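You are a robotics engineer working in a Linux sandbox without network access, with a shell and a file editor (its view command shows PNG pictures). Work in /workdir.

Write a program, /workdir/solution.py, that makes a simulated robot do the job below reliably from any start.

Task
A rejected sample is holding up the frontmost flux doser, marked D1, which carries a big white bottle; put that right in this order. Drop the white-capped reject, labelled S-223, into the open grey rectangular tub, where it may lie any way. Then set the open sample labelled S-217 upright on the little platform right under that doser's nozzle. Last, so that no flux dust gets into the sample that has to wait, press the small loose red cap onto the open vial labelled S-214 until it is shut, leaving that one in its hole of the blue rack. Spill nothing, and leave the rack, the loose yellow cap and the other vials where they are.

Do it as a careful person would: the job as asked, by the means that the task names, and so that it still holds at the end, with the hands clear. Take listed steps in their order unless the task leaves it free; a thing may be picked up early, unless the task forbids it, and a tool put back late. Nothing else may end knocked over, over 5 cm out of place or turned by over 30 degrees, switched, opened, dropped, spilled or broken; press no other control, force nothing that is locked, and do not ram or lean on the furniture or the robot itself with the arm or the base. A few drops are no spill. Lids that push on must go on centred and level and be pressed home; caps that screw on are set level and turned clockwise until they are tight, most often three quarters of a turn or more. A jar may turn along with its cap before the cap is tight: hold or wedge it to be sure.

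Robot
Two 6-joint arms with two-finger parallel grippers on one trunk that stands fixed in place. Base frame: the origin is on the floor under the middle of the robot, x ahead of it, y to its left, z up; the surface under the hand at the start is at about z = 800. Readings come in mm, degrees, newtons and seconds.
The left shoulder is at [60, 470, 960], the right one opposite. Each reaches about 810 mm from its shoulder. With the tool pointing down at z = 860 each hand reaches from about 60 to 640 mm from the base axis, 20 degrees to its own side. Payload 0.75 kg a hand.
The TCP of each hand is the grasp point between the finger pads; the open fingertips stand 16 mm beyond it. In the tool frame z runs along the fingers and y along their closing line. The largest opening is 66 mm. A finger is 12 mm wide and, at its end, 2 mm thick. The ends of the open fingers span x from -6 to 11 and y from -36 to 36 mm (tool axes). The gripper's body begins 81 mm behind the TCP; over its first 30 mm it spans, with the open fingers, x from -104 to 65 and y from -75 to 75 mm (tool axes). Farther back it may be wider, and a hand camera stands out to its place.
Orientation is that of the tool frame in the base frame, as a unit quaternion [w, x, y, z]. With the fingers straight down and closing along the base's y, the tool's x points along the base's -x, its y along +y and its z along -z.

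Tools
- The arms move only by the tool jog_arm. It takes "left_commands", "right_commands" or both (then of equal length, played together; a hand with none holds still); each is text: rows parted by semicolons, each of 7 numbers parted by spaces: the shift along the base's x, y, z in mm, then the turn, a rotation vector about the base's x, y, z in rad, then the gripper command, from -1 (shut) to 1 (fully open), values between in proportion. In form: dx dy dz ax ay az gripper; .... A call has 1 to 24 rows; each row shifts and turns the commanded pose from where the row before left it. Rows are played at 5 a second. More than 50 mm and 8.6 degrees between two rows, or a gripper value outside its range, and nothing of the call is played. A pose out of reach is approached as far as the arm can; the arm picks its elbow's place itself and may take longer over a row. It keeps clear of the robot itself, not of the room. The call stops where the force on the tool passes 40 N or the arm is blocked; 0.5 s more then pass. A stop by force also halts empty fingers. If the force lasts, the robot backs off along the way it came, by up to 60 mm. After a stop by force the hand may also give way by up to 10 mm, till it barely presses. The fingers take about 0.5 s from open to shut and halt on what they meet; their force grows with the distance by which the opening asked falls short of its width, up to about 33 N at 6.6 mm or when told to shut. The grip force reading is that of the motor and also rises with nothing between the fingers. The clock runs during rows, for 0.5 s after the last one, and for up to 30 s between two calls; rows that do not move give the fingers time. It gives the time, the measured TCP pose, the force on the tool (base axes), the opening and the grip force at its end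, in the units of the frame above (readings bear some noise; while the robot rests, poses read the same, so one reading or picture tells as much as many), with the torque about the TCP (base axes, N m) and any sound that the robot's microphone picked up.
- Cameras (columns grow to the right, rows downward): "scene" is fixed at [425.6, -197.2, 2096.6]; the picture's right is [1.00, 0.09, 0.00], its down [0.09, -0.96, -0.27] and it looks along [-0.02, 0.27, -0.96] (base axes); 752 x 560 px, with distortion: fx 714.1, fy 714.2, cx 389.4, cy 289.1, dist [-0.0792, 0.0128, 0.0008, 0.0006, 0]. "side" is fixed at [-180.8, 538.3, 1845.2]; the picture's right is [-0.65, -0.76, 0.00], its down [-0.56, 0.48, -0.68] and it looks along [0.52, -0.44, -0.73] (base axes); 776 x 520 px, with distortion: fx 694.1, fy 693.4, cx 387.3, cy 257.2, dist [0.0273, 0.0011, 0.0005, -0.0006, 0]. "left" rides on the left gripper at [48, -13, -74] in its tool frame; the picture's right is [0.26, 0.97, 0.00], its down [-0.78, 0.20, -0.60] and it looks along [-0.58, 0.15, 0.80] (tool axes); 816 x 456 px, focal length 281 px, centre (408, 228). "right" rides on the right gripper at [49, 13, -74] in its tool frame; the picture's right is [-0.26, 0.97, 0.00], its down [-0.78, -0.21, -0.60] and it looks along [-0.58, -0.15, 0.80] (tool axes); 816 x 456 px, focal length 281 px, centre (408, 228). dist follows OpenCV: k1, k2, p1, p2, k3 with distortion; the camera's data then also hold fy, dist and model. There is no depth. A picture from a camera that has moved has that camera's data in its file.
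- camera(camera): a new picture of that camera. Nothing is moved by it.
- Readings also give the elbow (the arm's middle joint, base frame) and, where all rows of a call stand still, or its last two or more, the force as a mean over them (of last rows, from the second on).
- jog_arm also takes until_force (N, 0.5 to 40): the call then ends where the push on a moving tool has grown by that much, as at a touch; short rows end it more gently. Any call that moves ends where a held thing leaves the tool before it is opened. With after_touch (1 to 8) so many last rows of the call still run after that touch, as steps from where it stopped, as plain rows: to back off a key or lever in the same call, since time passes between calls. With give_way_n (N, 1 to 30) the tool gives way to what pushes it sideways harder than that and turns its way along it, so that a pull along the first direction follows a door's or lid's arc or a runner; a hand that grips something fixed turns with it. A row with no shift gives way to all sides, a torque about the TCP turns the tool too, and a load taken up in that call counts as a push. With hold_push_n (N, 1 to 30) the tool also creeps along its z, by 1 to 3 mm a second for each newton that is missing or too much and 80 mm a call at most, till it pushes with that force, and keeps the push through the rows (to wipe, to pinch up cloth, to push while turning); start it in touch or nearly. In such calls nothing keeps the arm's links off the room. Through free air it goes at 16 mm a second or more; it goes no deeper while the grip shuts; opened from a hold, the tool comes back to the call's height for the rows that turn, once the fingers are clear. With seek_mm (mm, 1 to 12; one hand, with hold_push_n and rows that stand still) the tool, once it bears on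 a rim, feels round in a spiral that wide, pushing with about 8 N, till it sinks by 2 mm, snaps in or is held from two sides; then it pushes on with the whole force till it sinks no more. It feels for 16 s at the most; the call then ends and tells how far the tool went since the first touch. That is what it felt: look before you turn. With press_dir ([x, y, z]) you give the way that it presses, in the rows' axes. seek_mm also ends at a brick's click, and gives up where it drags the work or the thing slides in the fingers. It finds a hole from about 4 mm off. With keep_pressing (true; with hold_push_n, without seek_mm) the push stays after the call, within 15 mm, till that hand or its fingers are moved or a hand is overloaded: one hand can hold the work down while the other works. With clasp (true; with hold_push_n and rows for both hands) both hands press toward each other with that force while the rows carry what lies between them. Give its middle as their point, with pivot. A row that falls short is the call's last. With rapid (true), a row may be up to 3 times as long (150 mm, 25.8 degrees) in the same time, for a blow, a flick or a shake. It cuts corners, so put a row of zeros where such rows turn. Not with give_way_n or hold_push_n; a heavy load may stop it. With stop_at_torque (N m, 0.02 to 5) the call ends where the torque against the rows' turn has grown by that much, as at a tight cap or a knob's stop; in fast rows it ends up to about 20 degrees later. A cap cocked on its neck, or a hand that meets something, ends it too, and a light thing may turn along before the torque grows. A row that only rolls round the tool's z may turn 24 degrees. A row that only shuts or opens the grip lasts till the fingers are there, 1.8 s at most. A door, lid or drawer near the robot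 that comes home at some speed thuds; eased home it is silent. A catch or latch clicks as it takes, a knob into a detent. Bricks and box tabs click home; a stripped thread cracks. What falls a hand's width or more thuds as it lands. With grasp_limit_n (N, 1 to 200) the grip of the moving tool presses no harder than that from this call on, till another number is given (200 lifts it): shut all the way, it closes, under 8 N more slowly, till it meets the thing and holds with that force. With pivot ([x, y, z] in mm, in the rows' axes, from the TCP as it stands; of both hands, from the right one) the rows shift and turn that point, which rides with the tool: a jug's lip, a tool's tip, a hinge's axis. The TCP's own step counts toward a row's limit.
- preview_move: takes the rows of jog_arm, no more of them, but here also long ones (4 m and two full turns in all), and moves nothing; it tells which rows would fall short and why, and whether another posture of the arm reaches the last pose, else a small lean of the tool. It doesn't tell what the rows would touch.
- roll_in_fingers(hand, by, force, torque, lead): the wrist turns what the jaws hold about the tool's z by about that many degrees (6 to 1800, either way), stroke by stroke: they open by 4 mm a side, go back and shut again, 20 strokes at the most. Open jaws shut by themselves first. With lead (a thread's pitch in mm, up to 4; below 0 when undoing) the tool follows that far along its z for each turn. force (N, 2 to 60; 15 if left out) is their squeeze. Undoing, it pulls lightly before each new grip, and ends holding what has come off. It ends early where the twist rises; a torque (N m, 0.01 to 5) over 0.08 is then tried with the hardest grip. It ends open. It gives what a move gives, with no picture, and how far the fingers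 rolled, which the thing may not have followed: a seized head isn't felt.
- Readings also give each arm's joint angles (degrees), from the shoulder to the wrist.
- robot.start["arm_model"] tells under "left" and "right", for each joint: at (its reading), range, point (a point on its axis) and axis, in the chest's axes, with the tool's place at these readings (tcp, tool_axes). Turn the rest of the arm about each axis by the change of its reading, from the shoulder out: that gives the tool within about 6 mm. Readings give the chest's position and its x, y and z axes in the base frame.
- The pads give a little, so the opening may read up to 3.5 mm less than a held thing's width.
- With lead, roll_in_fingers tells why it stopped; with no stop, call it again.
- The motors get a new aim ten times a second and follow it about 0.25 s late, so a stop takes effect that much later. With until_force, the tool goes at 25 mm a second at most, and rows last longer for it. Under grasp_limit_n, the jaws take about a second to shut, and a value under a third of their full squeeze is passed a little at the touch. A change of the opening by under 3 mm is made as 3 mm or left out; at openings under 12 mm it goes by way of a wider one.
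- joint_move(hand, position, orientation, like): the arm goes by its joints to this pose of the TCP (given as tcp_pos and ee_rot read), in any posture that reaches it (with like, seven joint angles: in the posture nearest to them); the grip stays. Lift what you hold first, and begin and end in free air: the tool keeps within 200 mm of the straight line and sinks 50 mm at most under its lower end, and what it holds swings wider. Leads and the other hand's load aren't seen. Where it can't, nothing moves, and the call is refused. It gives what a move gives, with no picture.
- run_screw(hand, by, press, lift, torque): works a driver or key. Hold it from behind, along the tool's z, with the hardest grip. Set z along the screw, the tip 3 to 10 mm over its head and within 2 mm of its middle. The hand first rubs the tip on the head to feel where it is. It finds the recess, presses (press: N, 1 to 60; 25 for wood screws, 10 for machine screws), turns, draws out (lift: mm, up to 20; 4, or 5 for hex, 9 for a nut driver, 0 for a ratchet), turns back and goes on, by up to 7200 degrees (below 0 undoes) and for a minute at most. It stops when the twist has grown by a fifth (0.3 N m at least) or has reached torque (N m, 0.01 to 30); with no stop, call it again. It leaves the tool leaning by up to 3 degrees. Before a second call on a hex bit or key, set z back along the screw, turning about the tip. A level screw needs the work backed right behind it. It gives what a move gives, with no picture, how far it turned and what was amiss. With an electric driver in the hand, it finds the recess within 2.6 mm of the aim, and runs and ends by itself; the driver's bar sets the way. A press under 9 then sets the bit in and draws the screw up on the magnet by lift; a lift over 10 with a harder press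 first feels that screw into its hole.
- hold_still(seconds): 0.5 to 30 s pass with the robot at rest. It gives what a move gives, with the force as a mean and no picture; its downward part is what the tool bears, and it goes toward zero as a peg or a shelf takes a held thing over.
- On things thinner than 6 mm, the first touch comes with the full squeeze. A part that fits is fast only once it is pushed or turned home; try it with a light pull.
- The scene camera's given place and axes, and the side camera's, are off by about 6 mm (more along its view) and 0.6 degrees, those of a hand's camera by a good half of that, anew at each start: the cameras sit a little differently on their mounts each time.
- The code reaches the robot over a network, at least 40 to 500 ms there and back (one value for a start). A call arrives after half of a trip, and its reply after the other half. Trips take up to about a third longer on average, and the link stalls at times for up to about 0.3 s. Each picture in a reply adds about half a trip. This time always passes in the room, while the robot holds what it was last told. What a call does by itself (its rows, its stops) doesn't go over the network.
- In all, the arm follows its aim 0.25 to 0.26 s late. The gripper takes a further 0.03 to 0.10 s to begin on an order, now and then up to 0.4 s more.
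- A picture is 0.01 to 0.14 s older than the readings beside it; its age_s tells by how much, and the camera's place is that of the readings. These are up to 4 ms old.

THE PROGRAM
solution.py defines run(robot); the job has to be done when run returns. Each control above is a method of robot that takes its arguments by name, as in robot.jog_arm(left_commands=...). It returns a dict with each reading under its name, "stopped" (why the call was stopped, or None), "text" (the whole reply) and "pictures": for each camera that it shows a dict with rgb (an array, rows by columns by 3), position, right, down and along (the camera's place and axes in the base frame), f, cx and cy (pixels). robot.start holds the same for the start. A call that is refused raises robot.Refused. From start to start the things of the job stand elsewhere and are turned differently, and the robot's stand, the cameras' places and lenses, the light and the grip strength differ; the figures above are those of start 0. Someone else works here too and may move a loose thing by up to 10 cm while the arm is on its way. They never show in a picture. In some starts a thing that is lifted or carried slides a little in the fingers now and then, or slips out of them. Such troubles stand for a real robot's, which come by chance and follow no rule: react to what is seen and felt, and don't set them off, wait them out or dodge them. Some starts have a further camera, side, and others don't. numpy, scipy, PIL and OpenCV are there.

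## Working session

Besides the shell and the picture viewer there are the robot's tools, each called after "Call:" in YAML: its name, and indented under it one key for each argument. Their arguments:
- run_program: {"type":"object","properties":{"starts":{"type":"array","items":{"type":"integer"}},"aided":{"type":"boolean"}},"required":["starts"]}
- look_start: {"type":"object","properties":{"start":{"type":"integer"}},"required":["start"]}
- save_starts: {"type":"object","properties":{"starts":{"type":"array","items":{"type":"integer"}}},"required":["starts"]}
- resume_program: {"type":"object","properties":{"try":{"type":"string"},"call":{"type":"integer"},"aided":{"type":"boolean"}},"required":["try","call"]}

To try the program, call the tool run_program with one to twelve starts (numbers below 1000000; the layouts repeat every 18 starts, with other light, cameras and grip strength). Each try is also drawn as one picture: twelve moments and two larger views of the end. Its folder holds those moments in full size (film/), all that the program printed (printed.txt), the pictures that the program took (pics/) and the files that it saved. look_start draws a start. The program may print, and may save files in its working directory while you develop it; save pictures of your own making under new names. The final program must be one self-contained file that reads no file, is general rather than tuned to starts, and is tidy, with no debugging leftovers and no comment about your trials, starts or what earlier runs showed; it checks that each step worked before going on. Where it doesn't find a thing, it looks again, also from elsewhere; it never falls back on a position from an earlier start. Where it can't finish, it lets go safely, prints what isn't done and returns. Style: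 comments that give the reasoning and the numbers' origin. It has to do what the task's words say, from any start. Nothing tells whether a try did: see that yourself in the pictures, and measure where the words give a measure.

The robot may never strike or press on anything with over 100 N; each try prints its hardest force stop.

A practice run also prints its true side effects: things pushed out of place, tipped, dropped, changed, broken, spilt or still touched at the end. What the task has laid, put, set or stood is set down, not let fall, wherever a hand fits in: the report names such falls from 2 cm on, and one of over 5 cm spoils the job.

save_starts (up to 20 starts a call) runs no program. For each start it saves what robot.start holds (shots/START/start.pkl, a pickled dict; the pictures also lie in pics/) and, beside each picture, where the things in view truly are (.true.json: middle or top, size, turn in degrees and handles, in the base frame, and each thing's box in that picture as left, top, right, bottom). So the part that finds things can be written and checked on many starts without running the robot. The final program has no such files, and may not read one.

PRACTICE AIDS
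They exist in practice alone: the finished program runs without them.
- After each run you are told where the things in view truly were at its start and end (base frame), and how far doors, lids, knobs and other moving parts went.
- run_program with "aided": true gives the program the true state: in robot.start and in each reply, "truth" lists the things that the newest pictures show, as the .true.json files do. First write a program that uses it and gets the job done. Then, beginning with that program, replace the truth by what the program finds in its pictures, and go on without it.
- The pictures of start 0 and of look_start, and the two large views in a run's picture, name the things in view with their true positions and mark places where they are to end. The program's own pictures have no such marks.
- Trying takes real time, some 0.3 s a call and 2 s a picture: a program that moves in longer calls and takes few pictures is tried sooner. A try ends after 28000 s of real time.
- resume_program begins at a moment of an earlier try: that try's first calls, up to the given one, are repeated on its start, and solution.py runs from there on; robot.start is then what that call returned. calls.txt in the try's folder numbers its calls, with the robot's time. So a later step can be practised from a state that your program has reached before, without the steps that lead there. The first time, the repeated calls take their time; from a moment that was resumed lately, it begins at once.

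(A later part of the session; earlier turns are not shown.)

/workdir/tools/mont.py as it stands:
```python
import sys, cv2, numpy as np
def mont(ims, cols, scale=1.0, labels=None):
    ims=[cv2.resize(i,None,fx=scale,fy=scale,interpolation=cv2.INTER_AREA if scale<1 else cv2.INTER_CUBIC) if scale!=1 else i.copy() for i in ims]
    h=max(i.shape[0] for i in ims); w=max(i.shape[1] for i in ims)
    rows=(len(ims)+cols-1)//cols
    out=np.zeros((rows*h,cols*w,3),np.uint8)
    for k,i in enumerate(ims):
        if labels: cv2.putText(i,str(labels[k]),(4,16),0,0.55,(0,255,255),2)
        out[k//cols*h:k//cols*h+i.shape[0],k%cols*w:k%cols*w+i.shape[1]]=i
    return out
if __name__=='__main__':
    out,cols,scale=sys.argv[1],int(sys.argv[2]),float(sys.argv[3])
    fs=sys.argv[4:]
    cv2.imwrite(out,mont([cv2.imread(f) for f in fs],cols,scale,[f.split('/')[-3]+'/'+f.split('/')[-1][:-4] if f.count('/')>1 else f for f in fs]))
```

View /workdir/view/a.png

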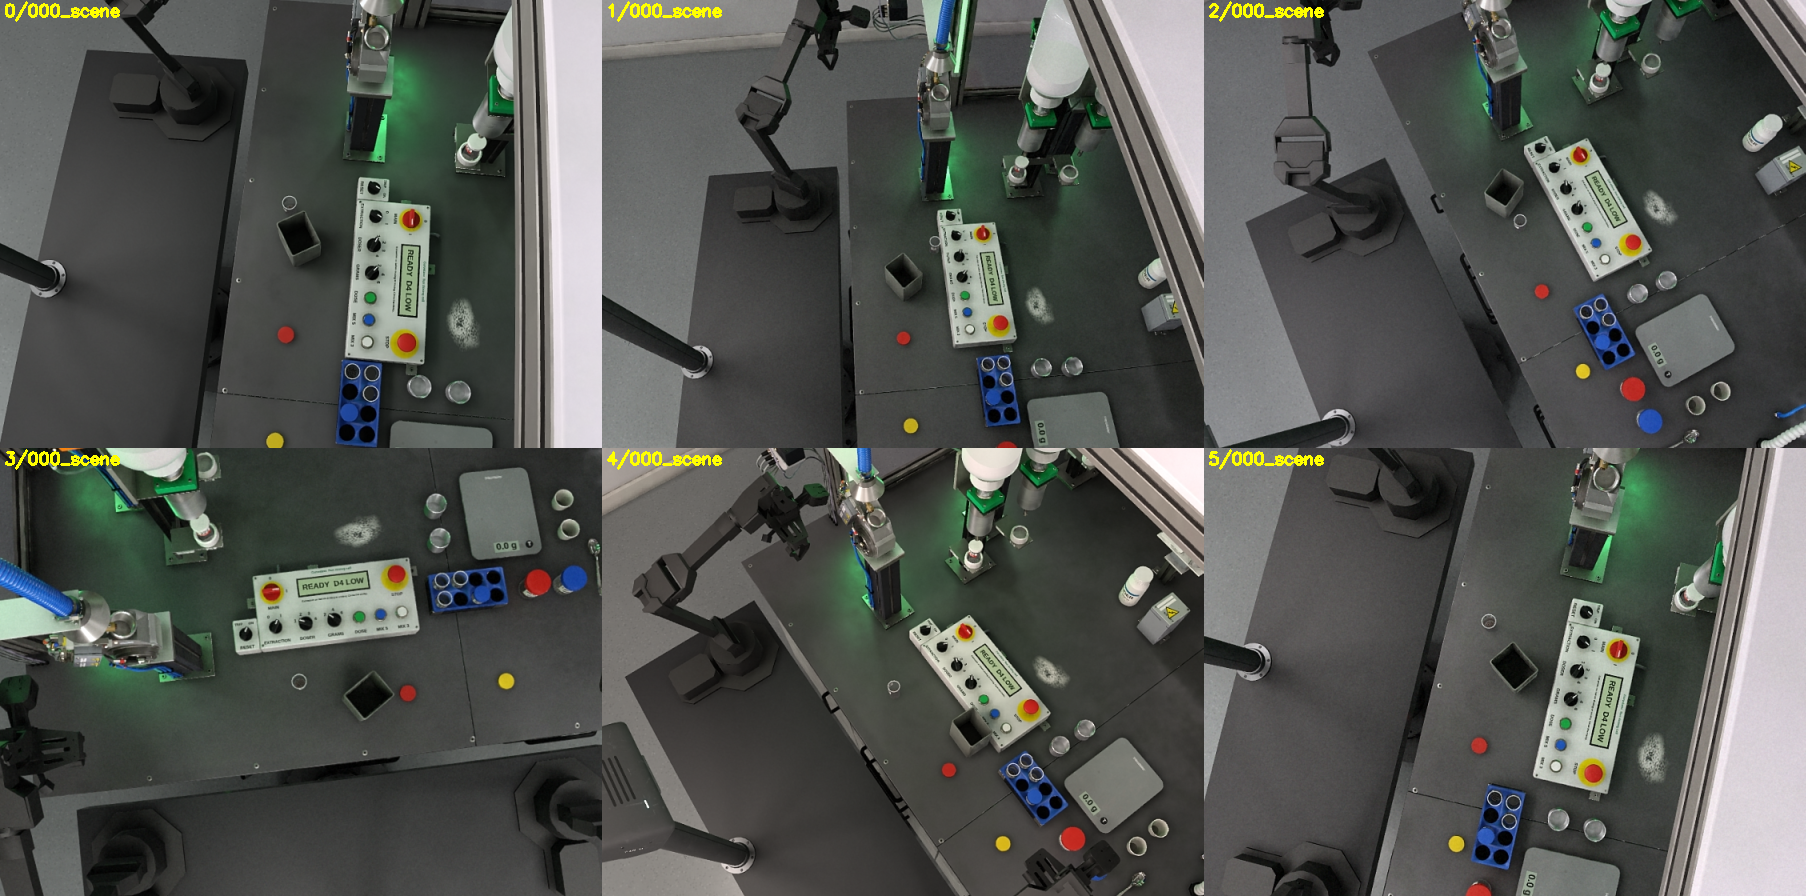

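View /workdir/view/b.png

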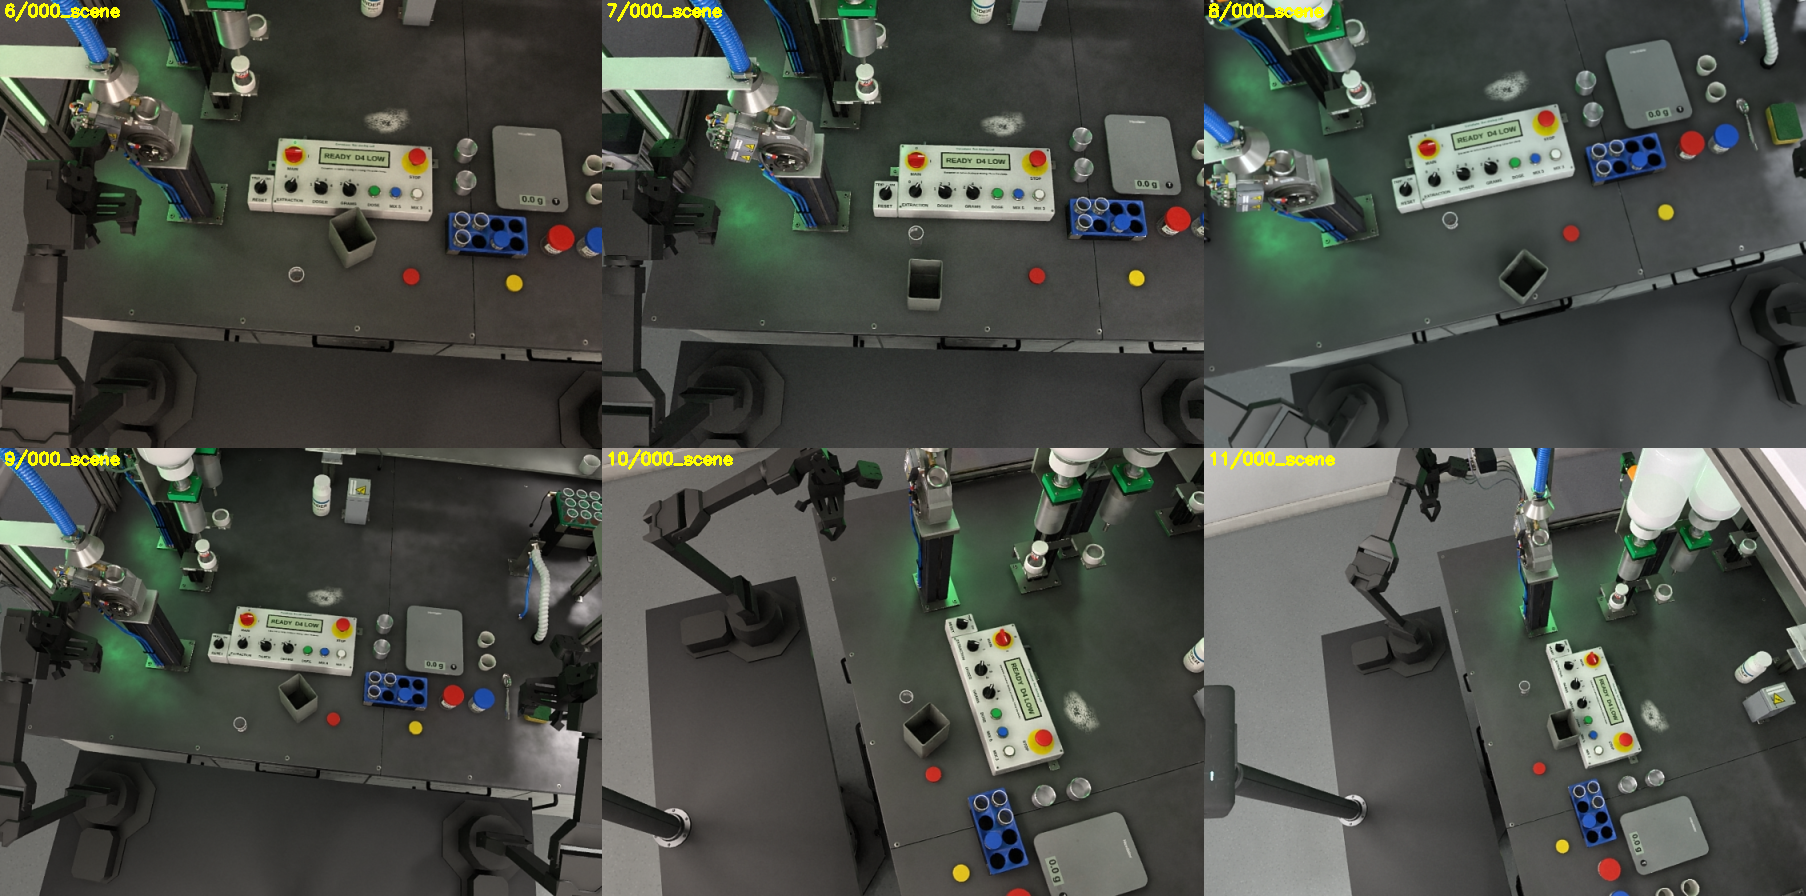

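View /workdir/view/c.png

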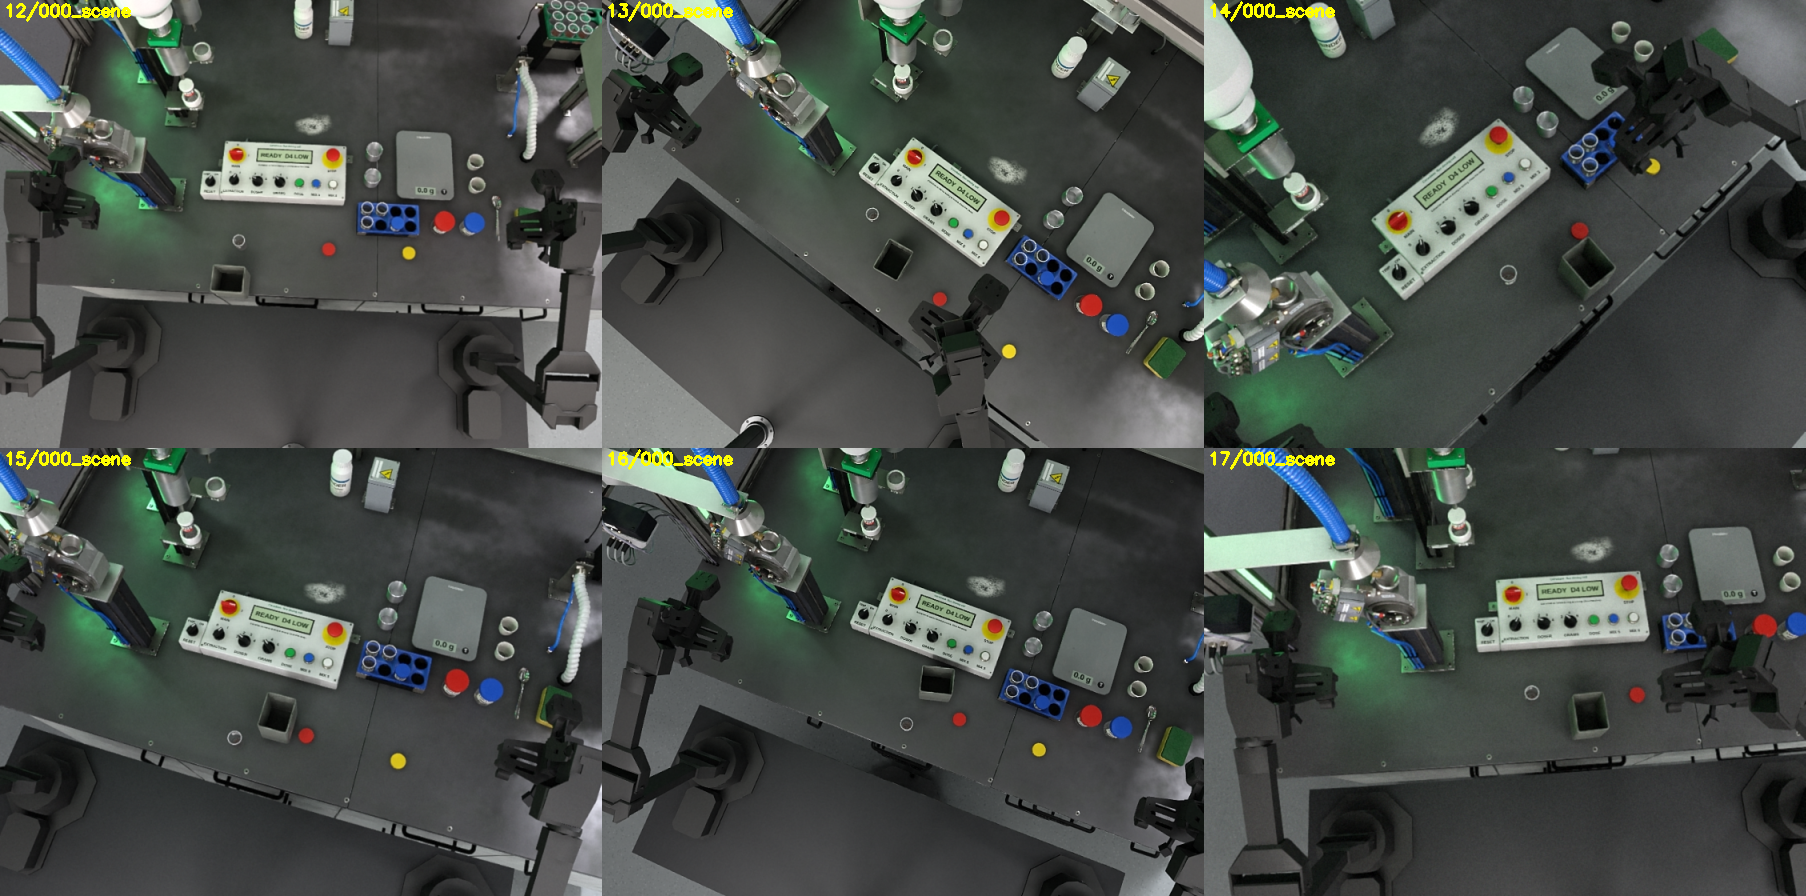

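```bash
cd /workdir; cat > tools/crop.py <<'E'
import sys, cv2, numpy as np, pickle, json
sys.path.insert(0,'tools')
from mont import mont
def proj(p,P):
    P=np.atleast_2d(np.array(P,float))-np.array(p['position'])
    x=P@np.array(p['right']);y=P@np.array(p['down']);z=P@np.array(p['along'])
    x=x/z;y=y/z
    if 'dist' in p:
        k1,k2,p1,p2,k3=p['dist'];r2=x*x+y*y;d=1+k1*r2+k2*r2**2+k3*r2**3
        x,y=x*d+2*p1*x*y+p2*(r2+2*x*x),y*d+p1*(r2+2*y*y)+2*p2*x*y
    return np.c_[p['f']*x+p['cx'],p.get('fy',p['f'])*y+p['cy']]
def truth(s):
    import glob
    out={}
    for f in glob.glob(f'shots/{s}/pics/*.true.json'):
        for t in json.load(open(f))['things']:
            out[(t['name'],tuple(t.get('centre',t.get('top',[]))))]=t
    return list(out.values())
def crop(im,c,r):
    im=cv2.copyMakeBorder(im,400,400,400,400,0)
    x,y=int(c[0])+400,int(c[1])+400
    return im[y-r:y+r,x-r:x+r]
if __name__=='__main__':
    cam=sys.argv[1]; ims=[];lab=[]
    for s in map(int,sys.argv[2:]):
        d=pickle.load(open(f'shots/{s}/start.pkl','rb'));p=d['pictures'][cam]
        t=[t for t in truth(s) if t['name']=='rejected sample vial'][0]
        c=proj(p,np.array(t['centre'])+[0,0,20])[0]
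        ims.append(crop(p['rgb'][...,::-1],c,60));lab.append(s)
    cv2.imwrite('view/a.png',mont(ims,4,3.5,lab))
E
python3 tools/crop.py side 0 1 2 3 4 5 6 7 8 9 10 11; python3 tools/mont.py view/b.png 3 0.8 shots/{1,2,3,4,5,6}/pics/000_side.png
```

```text
(no output)
```

View /workdir/view/a.png

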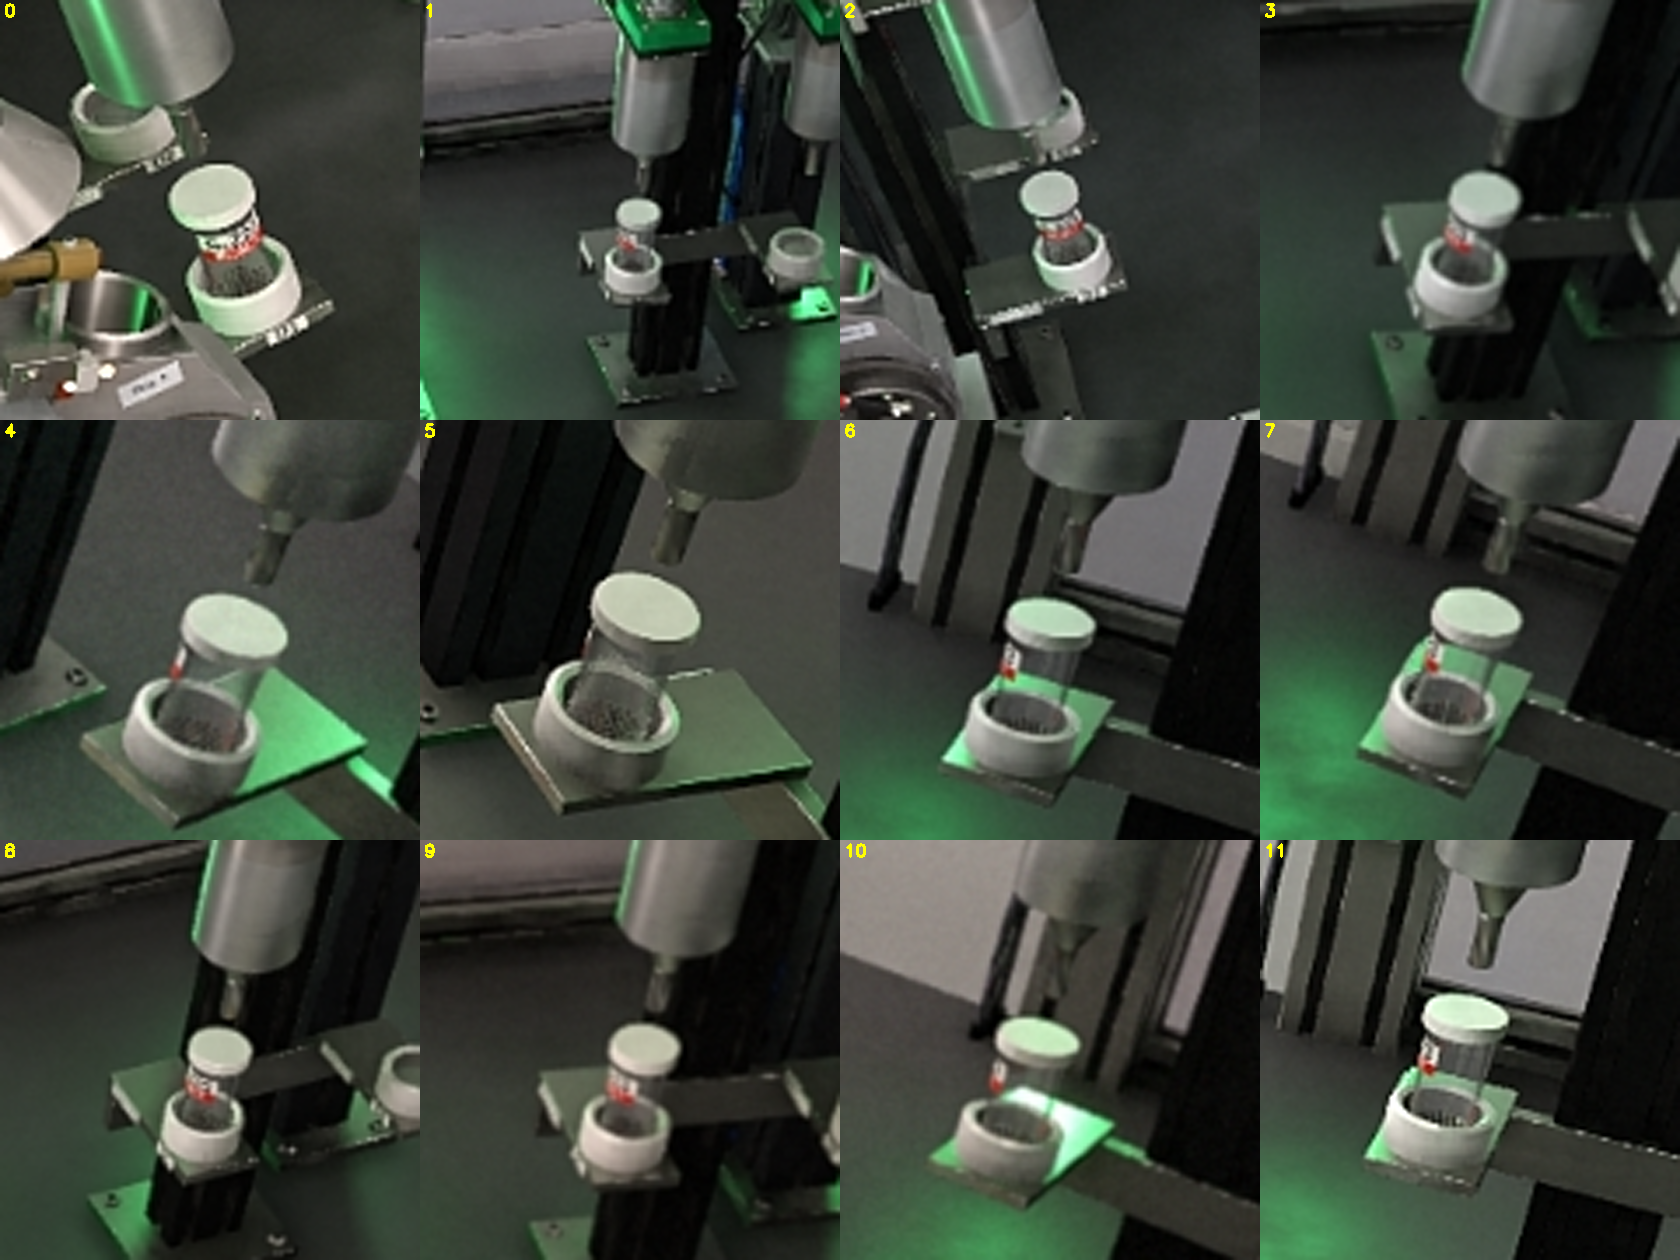

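View /workdir/view/b.png

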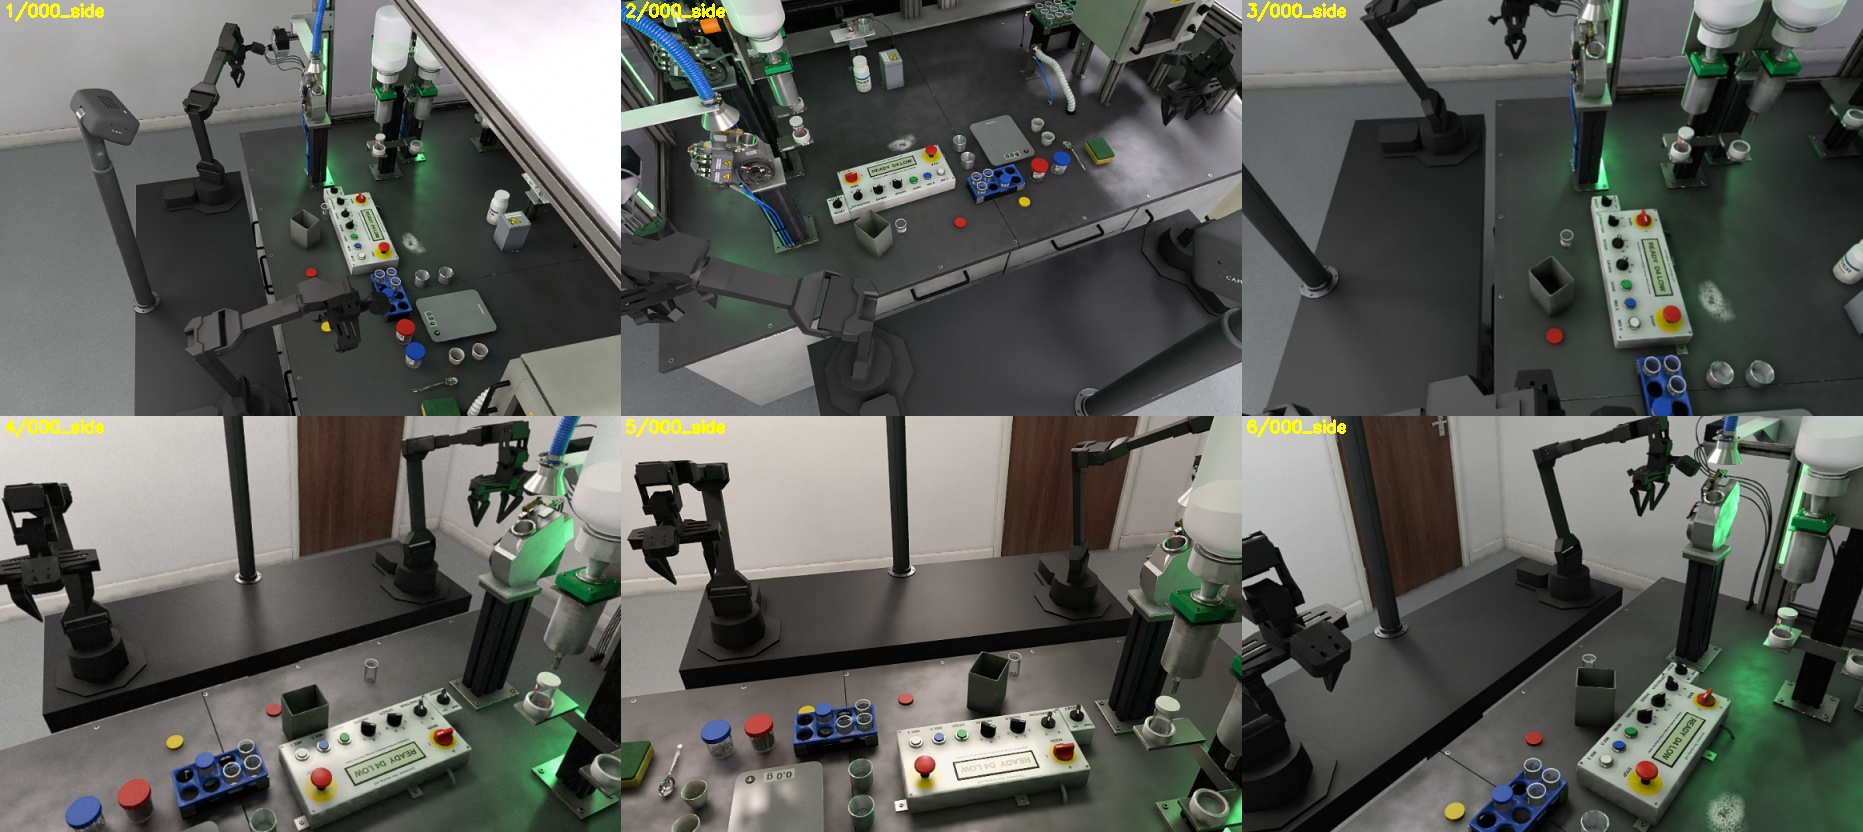

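```bash
cd /workdir; cat > tools/common.py <<'E'
import sys, cv2, numpy as np, pickle, json, glob
from scipy.spatial.transform import Rotation as Rot
sys.path.insert(0,'/workdir/tools')
from mont import mont
from crop import proj, truth, crop
np.set_printoptions(precision=1,suppress=True,linewidth=180)
def start(s): return pickle.load(open(f'/workdir/shots/{s}/start.pkl','rb'))
def D(s): return np.array([t for t in truth(s) if t['name']=='first doser stand'][0]['top'])*[1,1,0]
def ray(p,uv):
    uv=np.atleast_2d(np.array(uv,float))
    K=np.array([[p['f'],0,p['cx']],[0,p.get('fy',p['f']),p['cy']],[0,0,1]])
    n=cv2.undistortPoints(uv[:,None],K,np.array(p.get('dist',np.zeros(5)),float))[:,0]
    return n[:,:1]*np.array(p['right'])+n[:,1:]*np.array(p['down'])+np.array(p['along'])
def onz(p,uv,z):
    r=ray(p,uv); o=np.array(p['position']); return o+r*((z-o[2])/r[:,2:])
def ortho(p,z,x0,x1,y0,y1,res=1.0):
    xs=np.arange(x1,x0,-res);ys=np.arange(y1,y0,-res)
    Y,X=np.meshgrid(ys,xs)
    uv=proj(p,np.c_[X.ravel(),Y.ravel(),np.full(X.size,z)]).astype(np.float32).reshape(X.shape+(2,))
    return cv2.remap(p['rgb'],uv[...,0],uv[...,1],cv2.INTER_CUBIC)
E
cat > /tmp/t.py <<'E'
import sys; sys.path.insert(0,'/workdir/tools')
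from common import *
ims=[]
for s in (12,6,9,0):
    p=start(s)['pictures']['scene'];d=D(s)
    o=ortho(p,860,d[0]-520,d[0]+100,d[1]-800,d[1]+250,1.2)[...,::-1].copy()
    for x in range(-500,101,100):
        r=int((100-x)/1.2); cv2.line(o,(0,r),(8,r),(0,255,255),1); cv2.putText(o,str(x),(10,r+4),0,.4,(0,255,255))
    for y in range(-800,251,100):
        c=int((250-y)/1.2); cv2.line(o,(c,0),(c,8),(0,255,255),1); cv2.putText(o,str(y),(c-12,20),0,.4,(0,255,255))
    ims.append(o)
cv2.imwrite('view/a.png',mont(ims,2))
E
python3 /tmp/t.py
```

```text
(no output)
```

View /workdir/view/a.png

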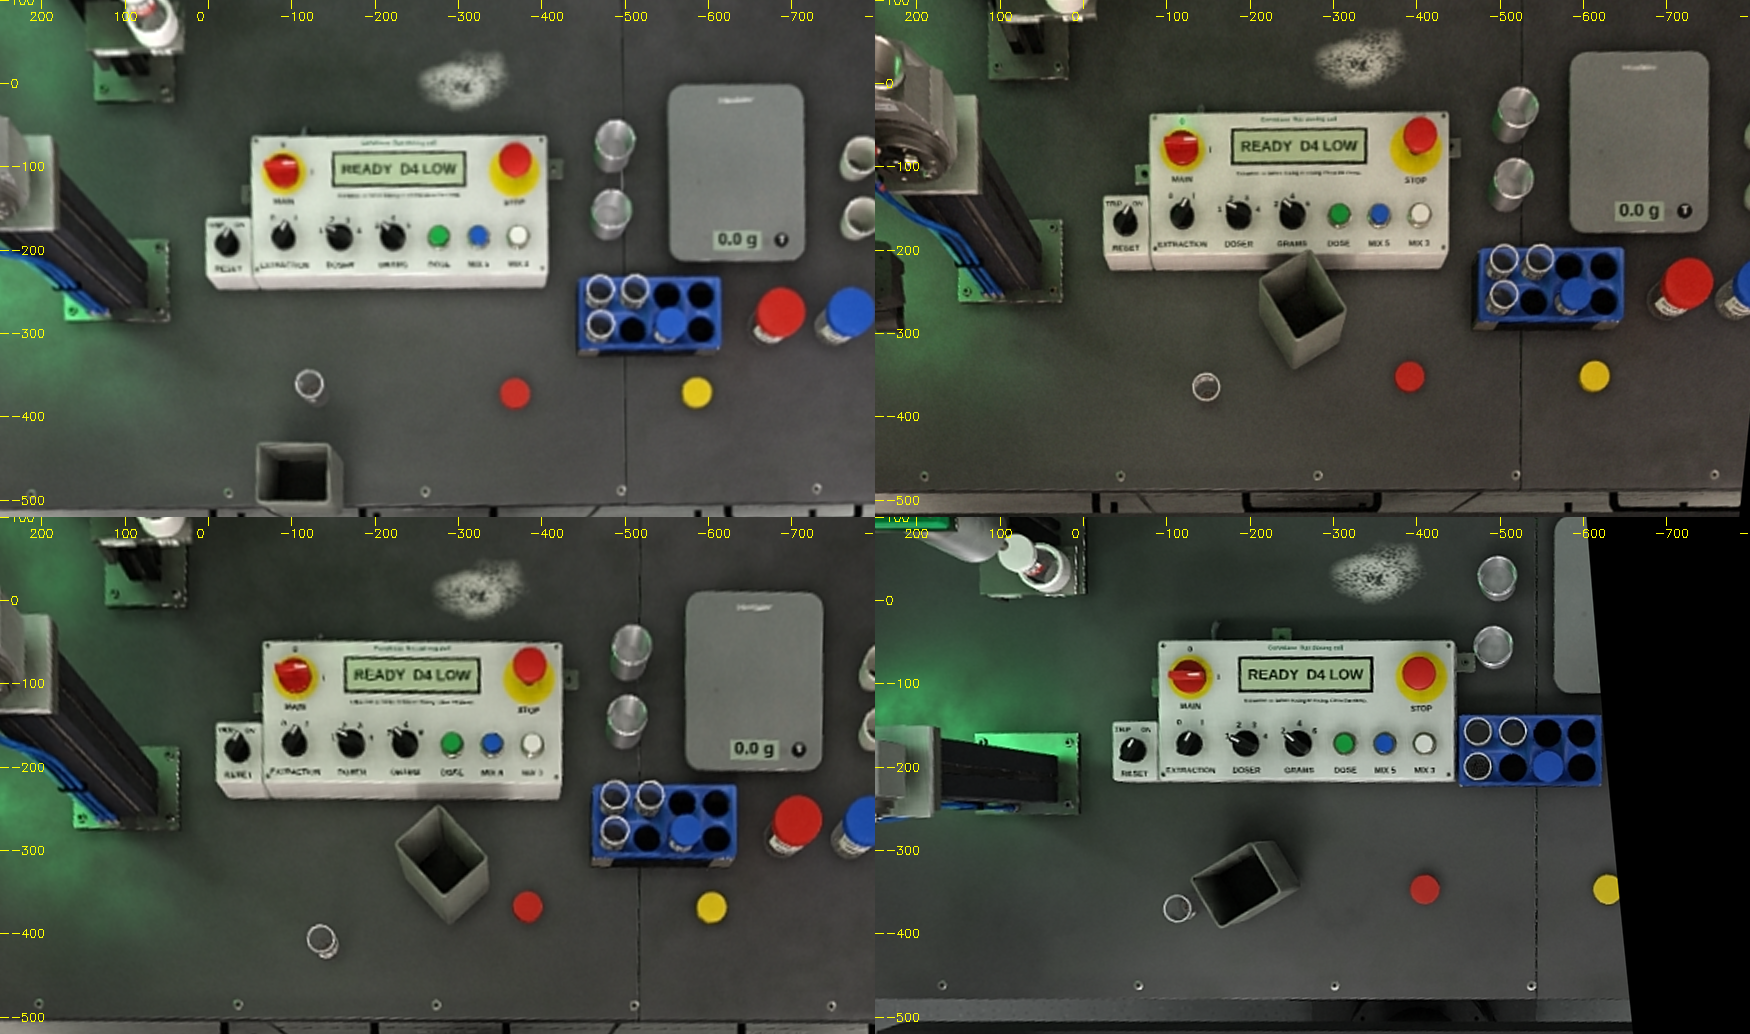

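```bash
cd /workdir; cat > tools/ba.py <<'E'
import sys; sys.path.insert(0,'/workdir/tools')
from common import *
from scipy.optimize import least_squares
from scipy.sparse import lil_matrix
cams=[]
for s in range(18):
    d=start(s)
    for c in ('scene','side'):
        p=dict(d['pictures'][c]); p['position']=p['position']-D(s); p['s']=s;p['c']=c; cams.append(p)
def blobs(p,kind):
    im=cv2.GaussianBlur(p['rgb'],(0,0),0.6).astype(float); r,g,b=im[...,0],im[...,1],im[...,2]
    m={'red':(r-np.maximum(g,b)>0.4*r)&(r>70),'green':(g-np.maximum(r,b)>0.3*g)&(g>60),'blue':(b-np.maximum(r,g)>0.35*b)&(b>70),'yellow':(np.minimum(r,g)-b>0.5*g)&(g>90)&(g>0.7*r)}[kind]
    n,l,st,c=cv2.connectedComponentsWithStats(m.astype(np.uint8)); return c[1:],st[1:,4]
pts={'stop':('red',(-88,-405,880),35),'green':('green',(-170,-305,860),20),'blue':('blue',(-170,-353,860),20),'main':('red',(-88,-120,865),35),'redcap':('red',(-356,-400,804),37),'yellowcap':('yellow',(-356,-620,804),37)}
names=list(pts); obs=[]
for i,p in enumerate(cams):
    for j,n in enumerate(names):
        k,P,dia=pts[n]
        if n=='yellowcap' and p['s'] in (13,14,17): continue
        if n=='redcap' and p['s'] in (13,14,17): continue
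        c,a=blobs(p,k); uv=proj(p,P)[0]
        dist=np.linalg.norm(np.array(P)-p['position']); ea=np.pi/4*(dia*p['f']/dist)**2
        ok=(a>0.35*ea)&(a<1.8*ea)&(np.linalg.norm(c-uv,axis=1)<22)
        if ok.sum()==1: obs.append((i,j,*c[ok][0],1.0))
P0=[pts[n][1] for n in names]; fixed={5:P0[5]}
# true boxes as weak observations of known points
for i,p in enumerate(cams):
    for t in json.load(open(f"shots/{p['s']}/pics/000_{p['c']}.true.json"))['things']:
        if 'box' in t and t['name'] in('jar lid','vial cap','rejected sample vial','sample vial'):
            b=t['box']; H,W=p['rgb'].shape[:2]
            if b[0]<2 or b[1]<2 or b[2]>W-2 or b[3]>H-2: continue
            C=np.array(t['centre'])-D(p['s']); a=np.linspace(0,6.28,40); r=t['size'][1]/2
            Q=np.r_[np.c_[r*np.cos(a),r*np.sin(a),0*a+t['size'][2]/2],np.c_[r*np.cos(a),r*np.sin(a),0*a-t['size'][2]/2]]+C
            q=proj(p,Q); sz=q.max(0)-q.min(0); bs=np.array([b[2]-b[0],b[3]-b[1]])
            if np.abs(sz-bs).max()>2.5: continue
            off=proj(p,C)[0]-(q.max(0)+q.min(0))/2
            P0.append(C); fixed[len(P0)-1]=C; obs.append((i,len(P0)-1,(b[0]+b[2])/2+off[0],(b[1]+b[3])/2+off[1],0.6))
obs=np.array(obs);P0=np.array(P0,float);print(len(obs))
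def adj(p,x):
    R=Rot.from_rotvec(x[3:6]).as_matrix();q=dict(p);q['position']=p['position']+x[:3]
    for k in('right','down','along'):q[k]=R@p[k]
    return q
nf=5
def res(x):
    P=P0.copy();P[:nf]=x[216:].reshape(-1,3);out=[]
    for i,p in enumerate(cams):
        o=obs[obs[:,0]==i]; out.append(((proj(adj(p,x[6*i:6*i+6]),P[o[:,1].astype(int)])-o[:,2:4])*o[:,4:]).ravel()/0.5)
    c=x[:216].reshape(-1,6); out.append((c[:,:3]/5).ravel()); out.append((c[:,3:]/0.007).ravel())
    return np.concatenate(out)
r=least_squares(res,np.r_[np.zeros(216),P0[:nf].ravel()],loss='soft_l1',x_scale=np.r_[np.tile([5,5,5,.007,.007,.007],36),np.ones(nf*3)*3])
for n,P in zip(names,r.x[216:].reshape(-1,3)):print(n,P)
print('rms px',np.sqrt(np.mean(r.fun[:2*len(obs)]**2))*.5)
c=r.x[:216].reshape(-1,6); print(np.c_[c[:,:3],np.degrees(c[:,3:])][::2]); print([int((obs[:,0]==i).sum()) for i in range(36)])
pickle.dump([adj(p,c[i]) for i,p in enumerate(cams)],open('tools/cams.pkl','wb'))
E
time python3 tools/ba.py
```

```text
327
stop [ -96.2 -389.8  877.8]
green [-177.2 -297.3  856.6]
blue [-177.3 -345.6  856.8]
main [ -97.7 -108.9  855.6]
redcap [-356.4 -389.9  805. ]
rms px 0.3388141789154697
[[-1.6  5.4  2.6  0.4  0.2  0.1]
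 [ 1.6 -3.2 -1.1 -0.5 -0.5  0.5]
 [-0.  -1.8 10.  -0.2 -0.2  0.7]
 [-0.4  5.2 -0.7  0.9  0.   0.1]
 [ 0.5  0.4 -3.9 -0.2  0.2  0.3]
 [-2.   1.  -4.8  0.1  0.4  0.6]
 [-2.   0.8 -3.1  0.4  0.8 -0. ]
 [ 2.7 -1.6 -5.1 -0.1 -0.2  0.6]
 [-0.6 -0.3 -0.8 -0.3  0.1  0.6]
 [ 0.9 -0.4 -8.1 -0.3  0.2  0.2]
 [-1.8 -0.5 -0.7 -0.2  0.3 -0. ]
 [-0.3 -1.7  0.1 -0.3  0.  -0.1]
 [ 0.1 -4.2  2.5 -0.7 -0.1 -0.4]
 [-0.3 -3.   1.7 -0.4  0.   0. ]
 [-1.5 -0.3  0.8 -0.2  0.3  0.2]
 [-1.6  0.7  8.5  0.  -0.1  0.7]
 [-1.2  0.3 -0.1  0.   0.2 -0.1]
 [-2.7  1.6 -0.7  0.3  0.4 -0.5]]
[9, 11, 9, 11, 10, 9, 11, 6, 11, 11, 10, 10, 10, 8, 10, 9, 11, 7, 12, 8, 9, 9, 11, 9, 11, 7, 6, 6, 6, 8, 13, 10, 11, 8, 6, 4]
real	0m9.672s
user	0m11.018s
sys	0m0.406s
```

```bash
cd /workdir; cat > tools/wire.py <<'E'
import sys; sys.path.insert(0,'/workdir/tools')
from common import *
cams=pickle.load(open('/workdir/tools/cams.pkl','rb'))
def cam(s,c): return cams[2*s+(c=='side')]
def box(x0,x1,y0,y1,z0,z1):
    L=[]
    for z in(z0,z1): L.append([(x0,y0,z),(x1,y0,z),(x1,y1,z),(x0,y1,z),(x0,y0,z)])
    for x in(x0,x1):
        for y in(y0,y1): L.append([(x,y,z0),(x,y,z1)])
    return L
def circ(x,y,z,r):
    a=np.linspace(0,2*np.pi,40); return [np.c_[x+r*np.cos(a),y+r*np.sin(a),z+0*a]]
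def view(p,C,rad_mm,size,lines,gamma=0.7):
    c=proj(p,C)[0]; r=rad_mm*p['f']/((np.array(C)-p['position'])@p['along']); k=size/2/r
    M=np.array([[k,0,size/2-k*c[0]],[0,k,size/2-k*c[1]]])
    im=cv2.warpAffine(p['rgb'][...,::-1],M,(size,size),flags=cv2.INTER_CUBIC)
    im=((im/255.)**gamma*255).astype(np.uint8)
    cols=[(0,0,255),(0,255,255),(255,0,255),(255,128,0),(0,255,0),(0,128,255),(255,255,0)]
    for j,L in enumerate(lines):
        for l in L:
            q=proj(p,l)@M[:,:2].T+M[:,2]
            cv2.polylines(im,[np.round(q*16).astype(np.int32)],False,cols[j%7],1,cv2.LINE_AA,4)
    return im
E
cat > /tmp/t.py <<'E'
import sys; sys.path.insert(0,'/workdir/tools')
from wire import *
L=[box(-260,-160,20,140,800,808),box(-235,-185,55,105,808,1110),box(-265,-155,40,130,1110,1120),circ(-225,113,1226,25)]
V=[(1,'side'),(4,'side'),(6,'side'),(2,'side'),(6,'scene'),(3,'scene')]
cv2.imwrite('view/a.png',mont([view(cam(*v),(-220,110,1100),330,640,L) for v in V],3,1,V))
E
python3 /tmp/t.py
```

```text
(no output)
```

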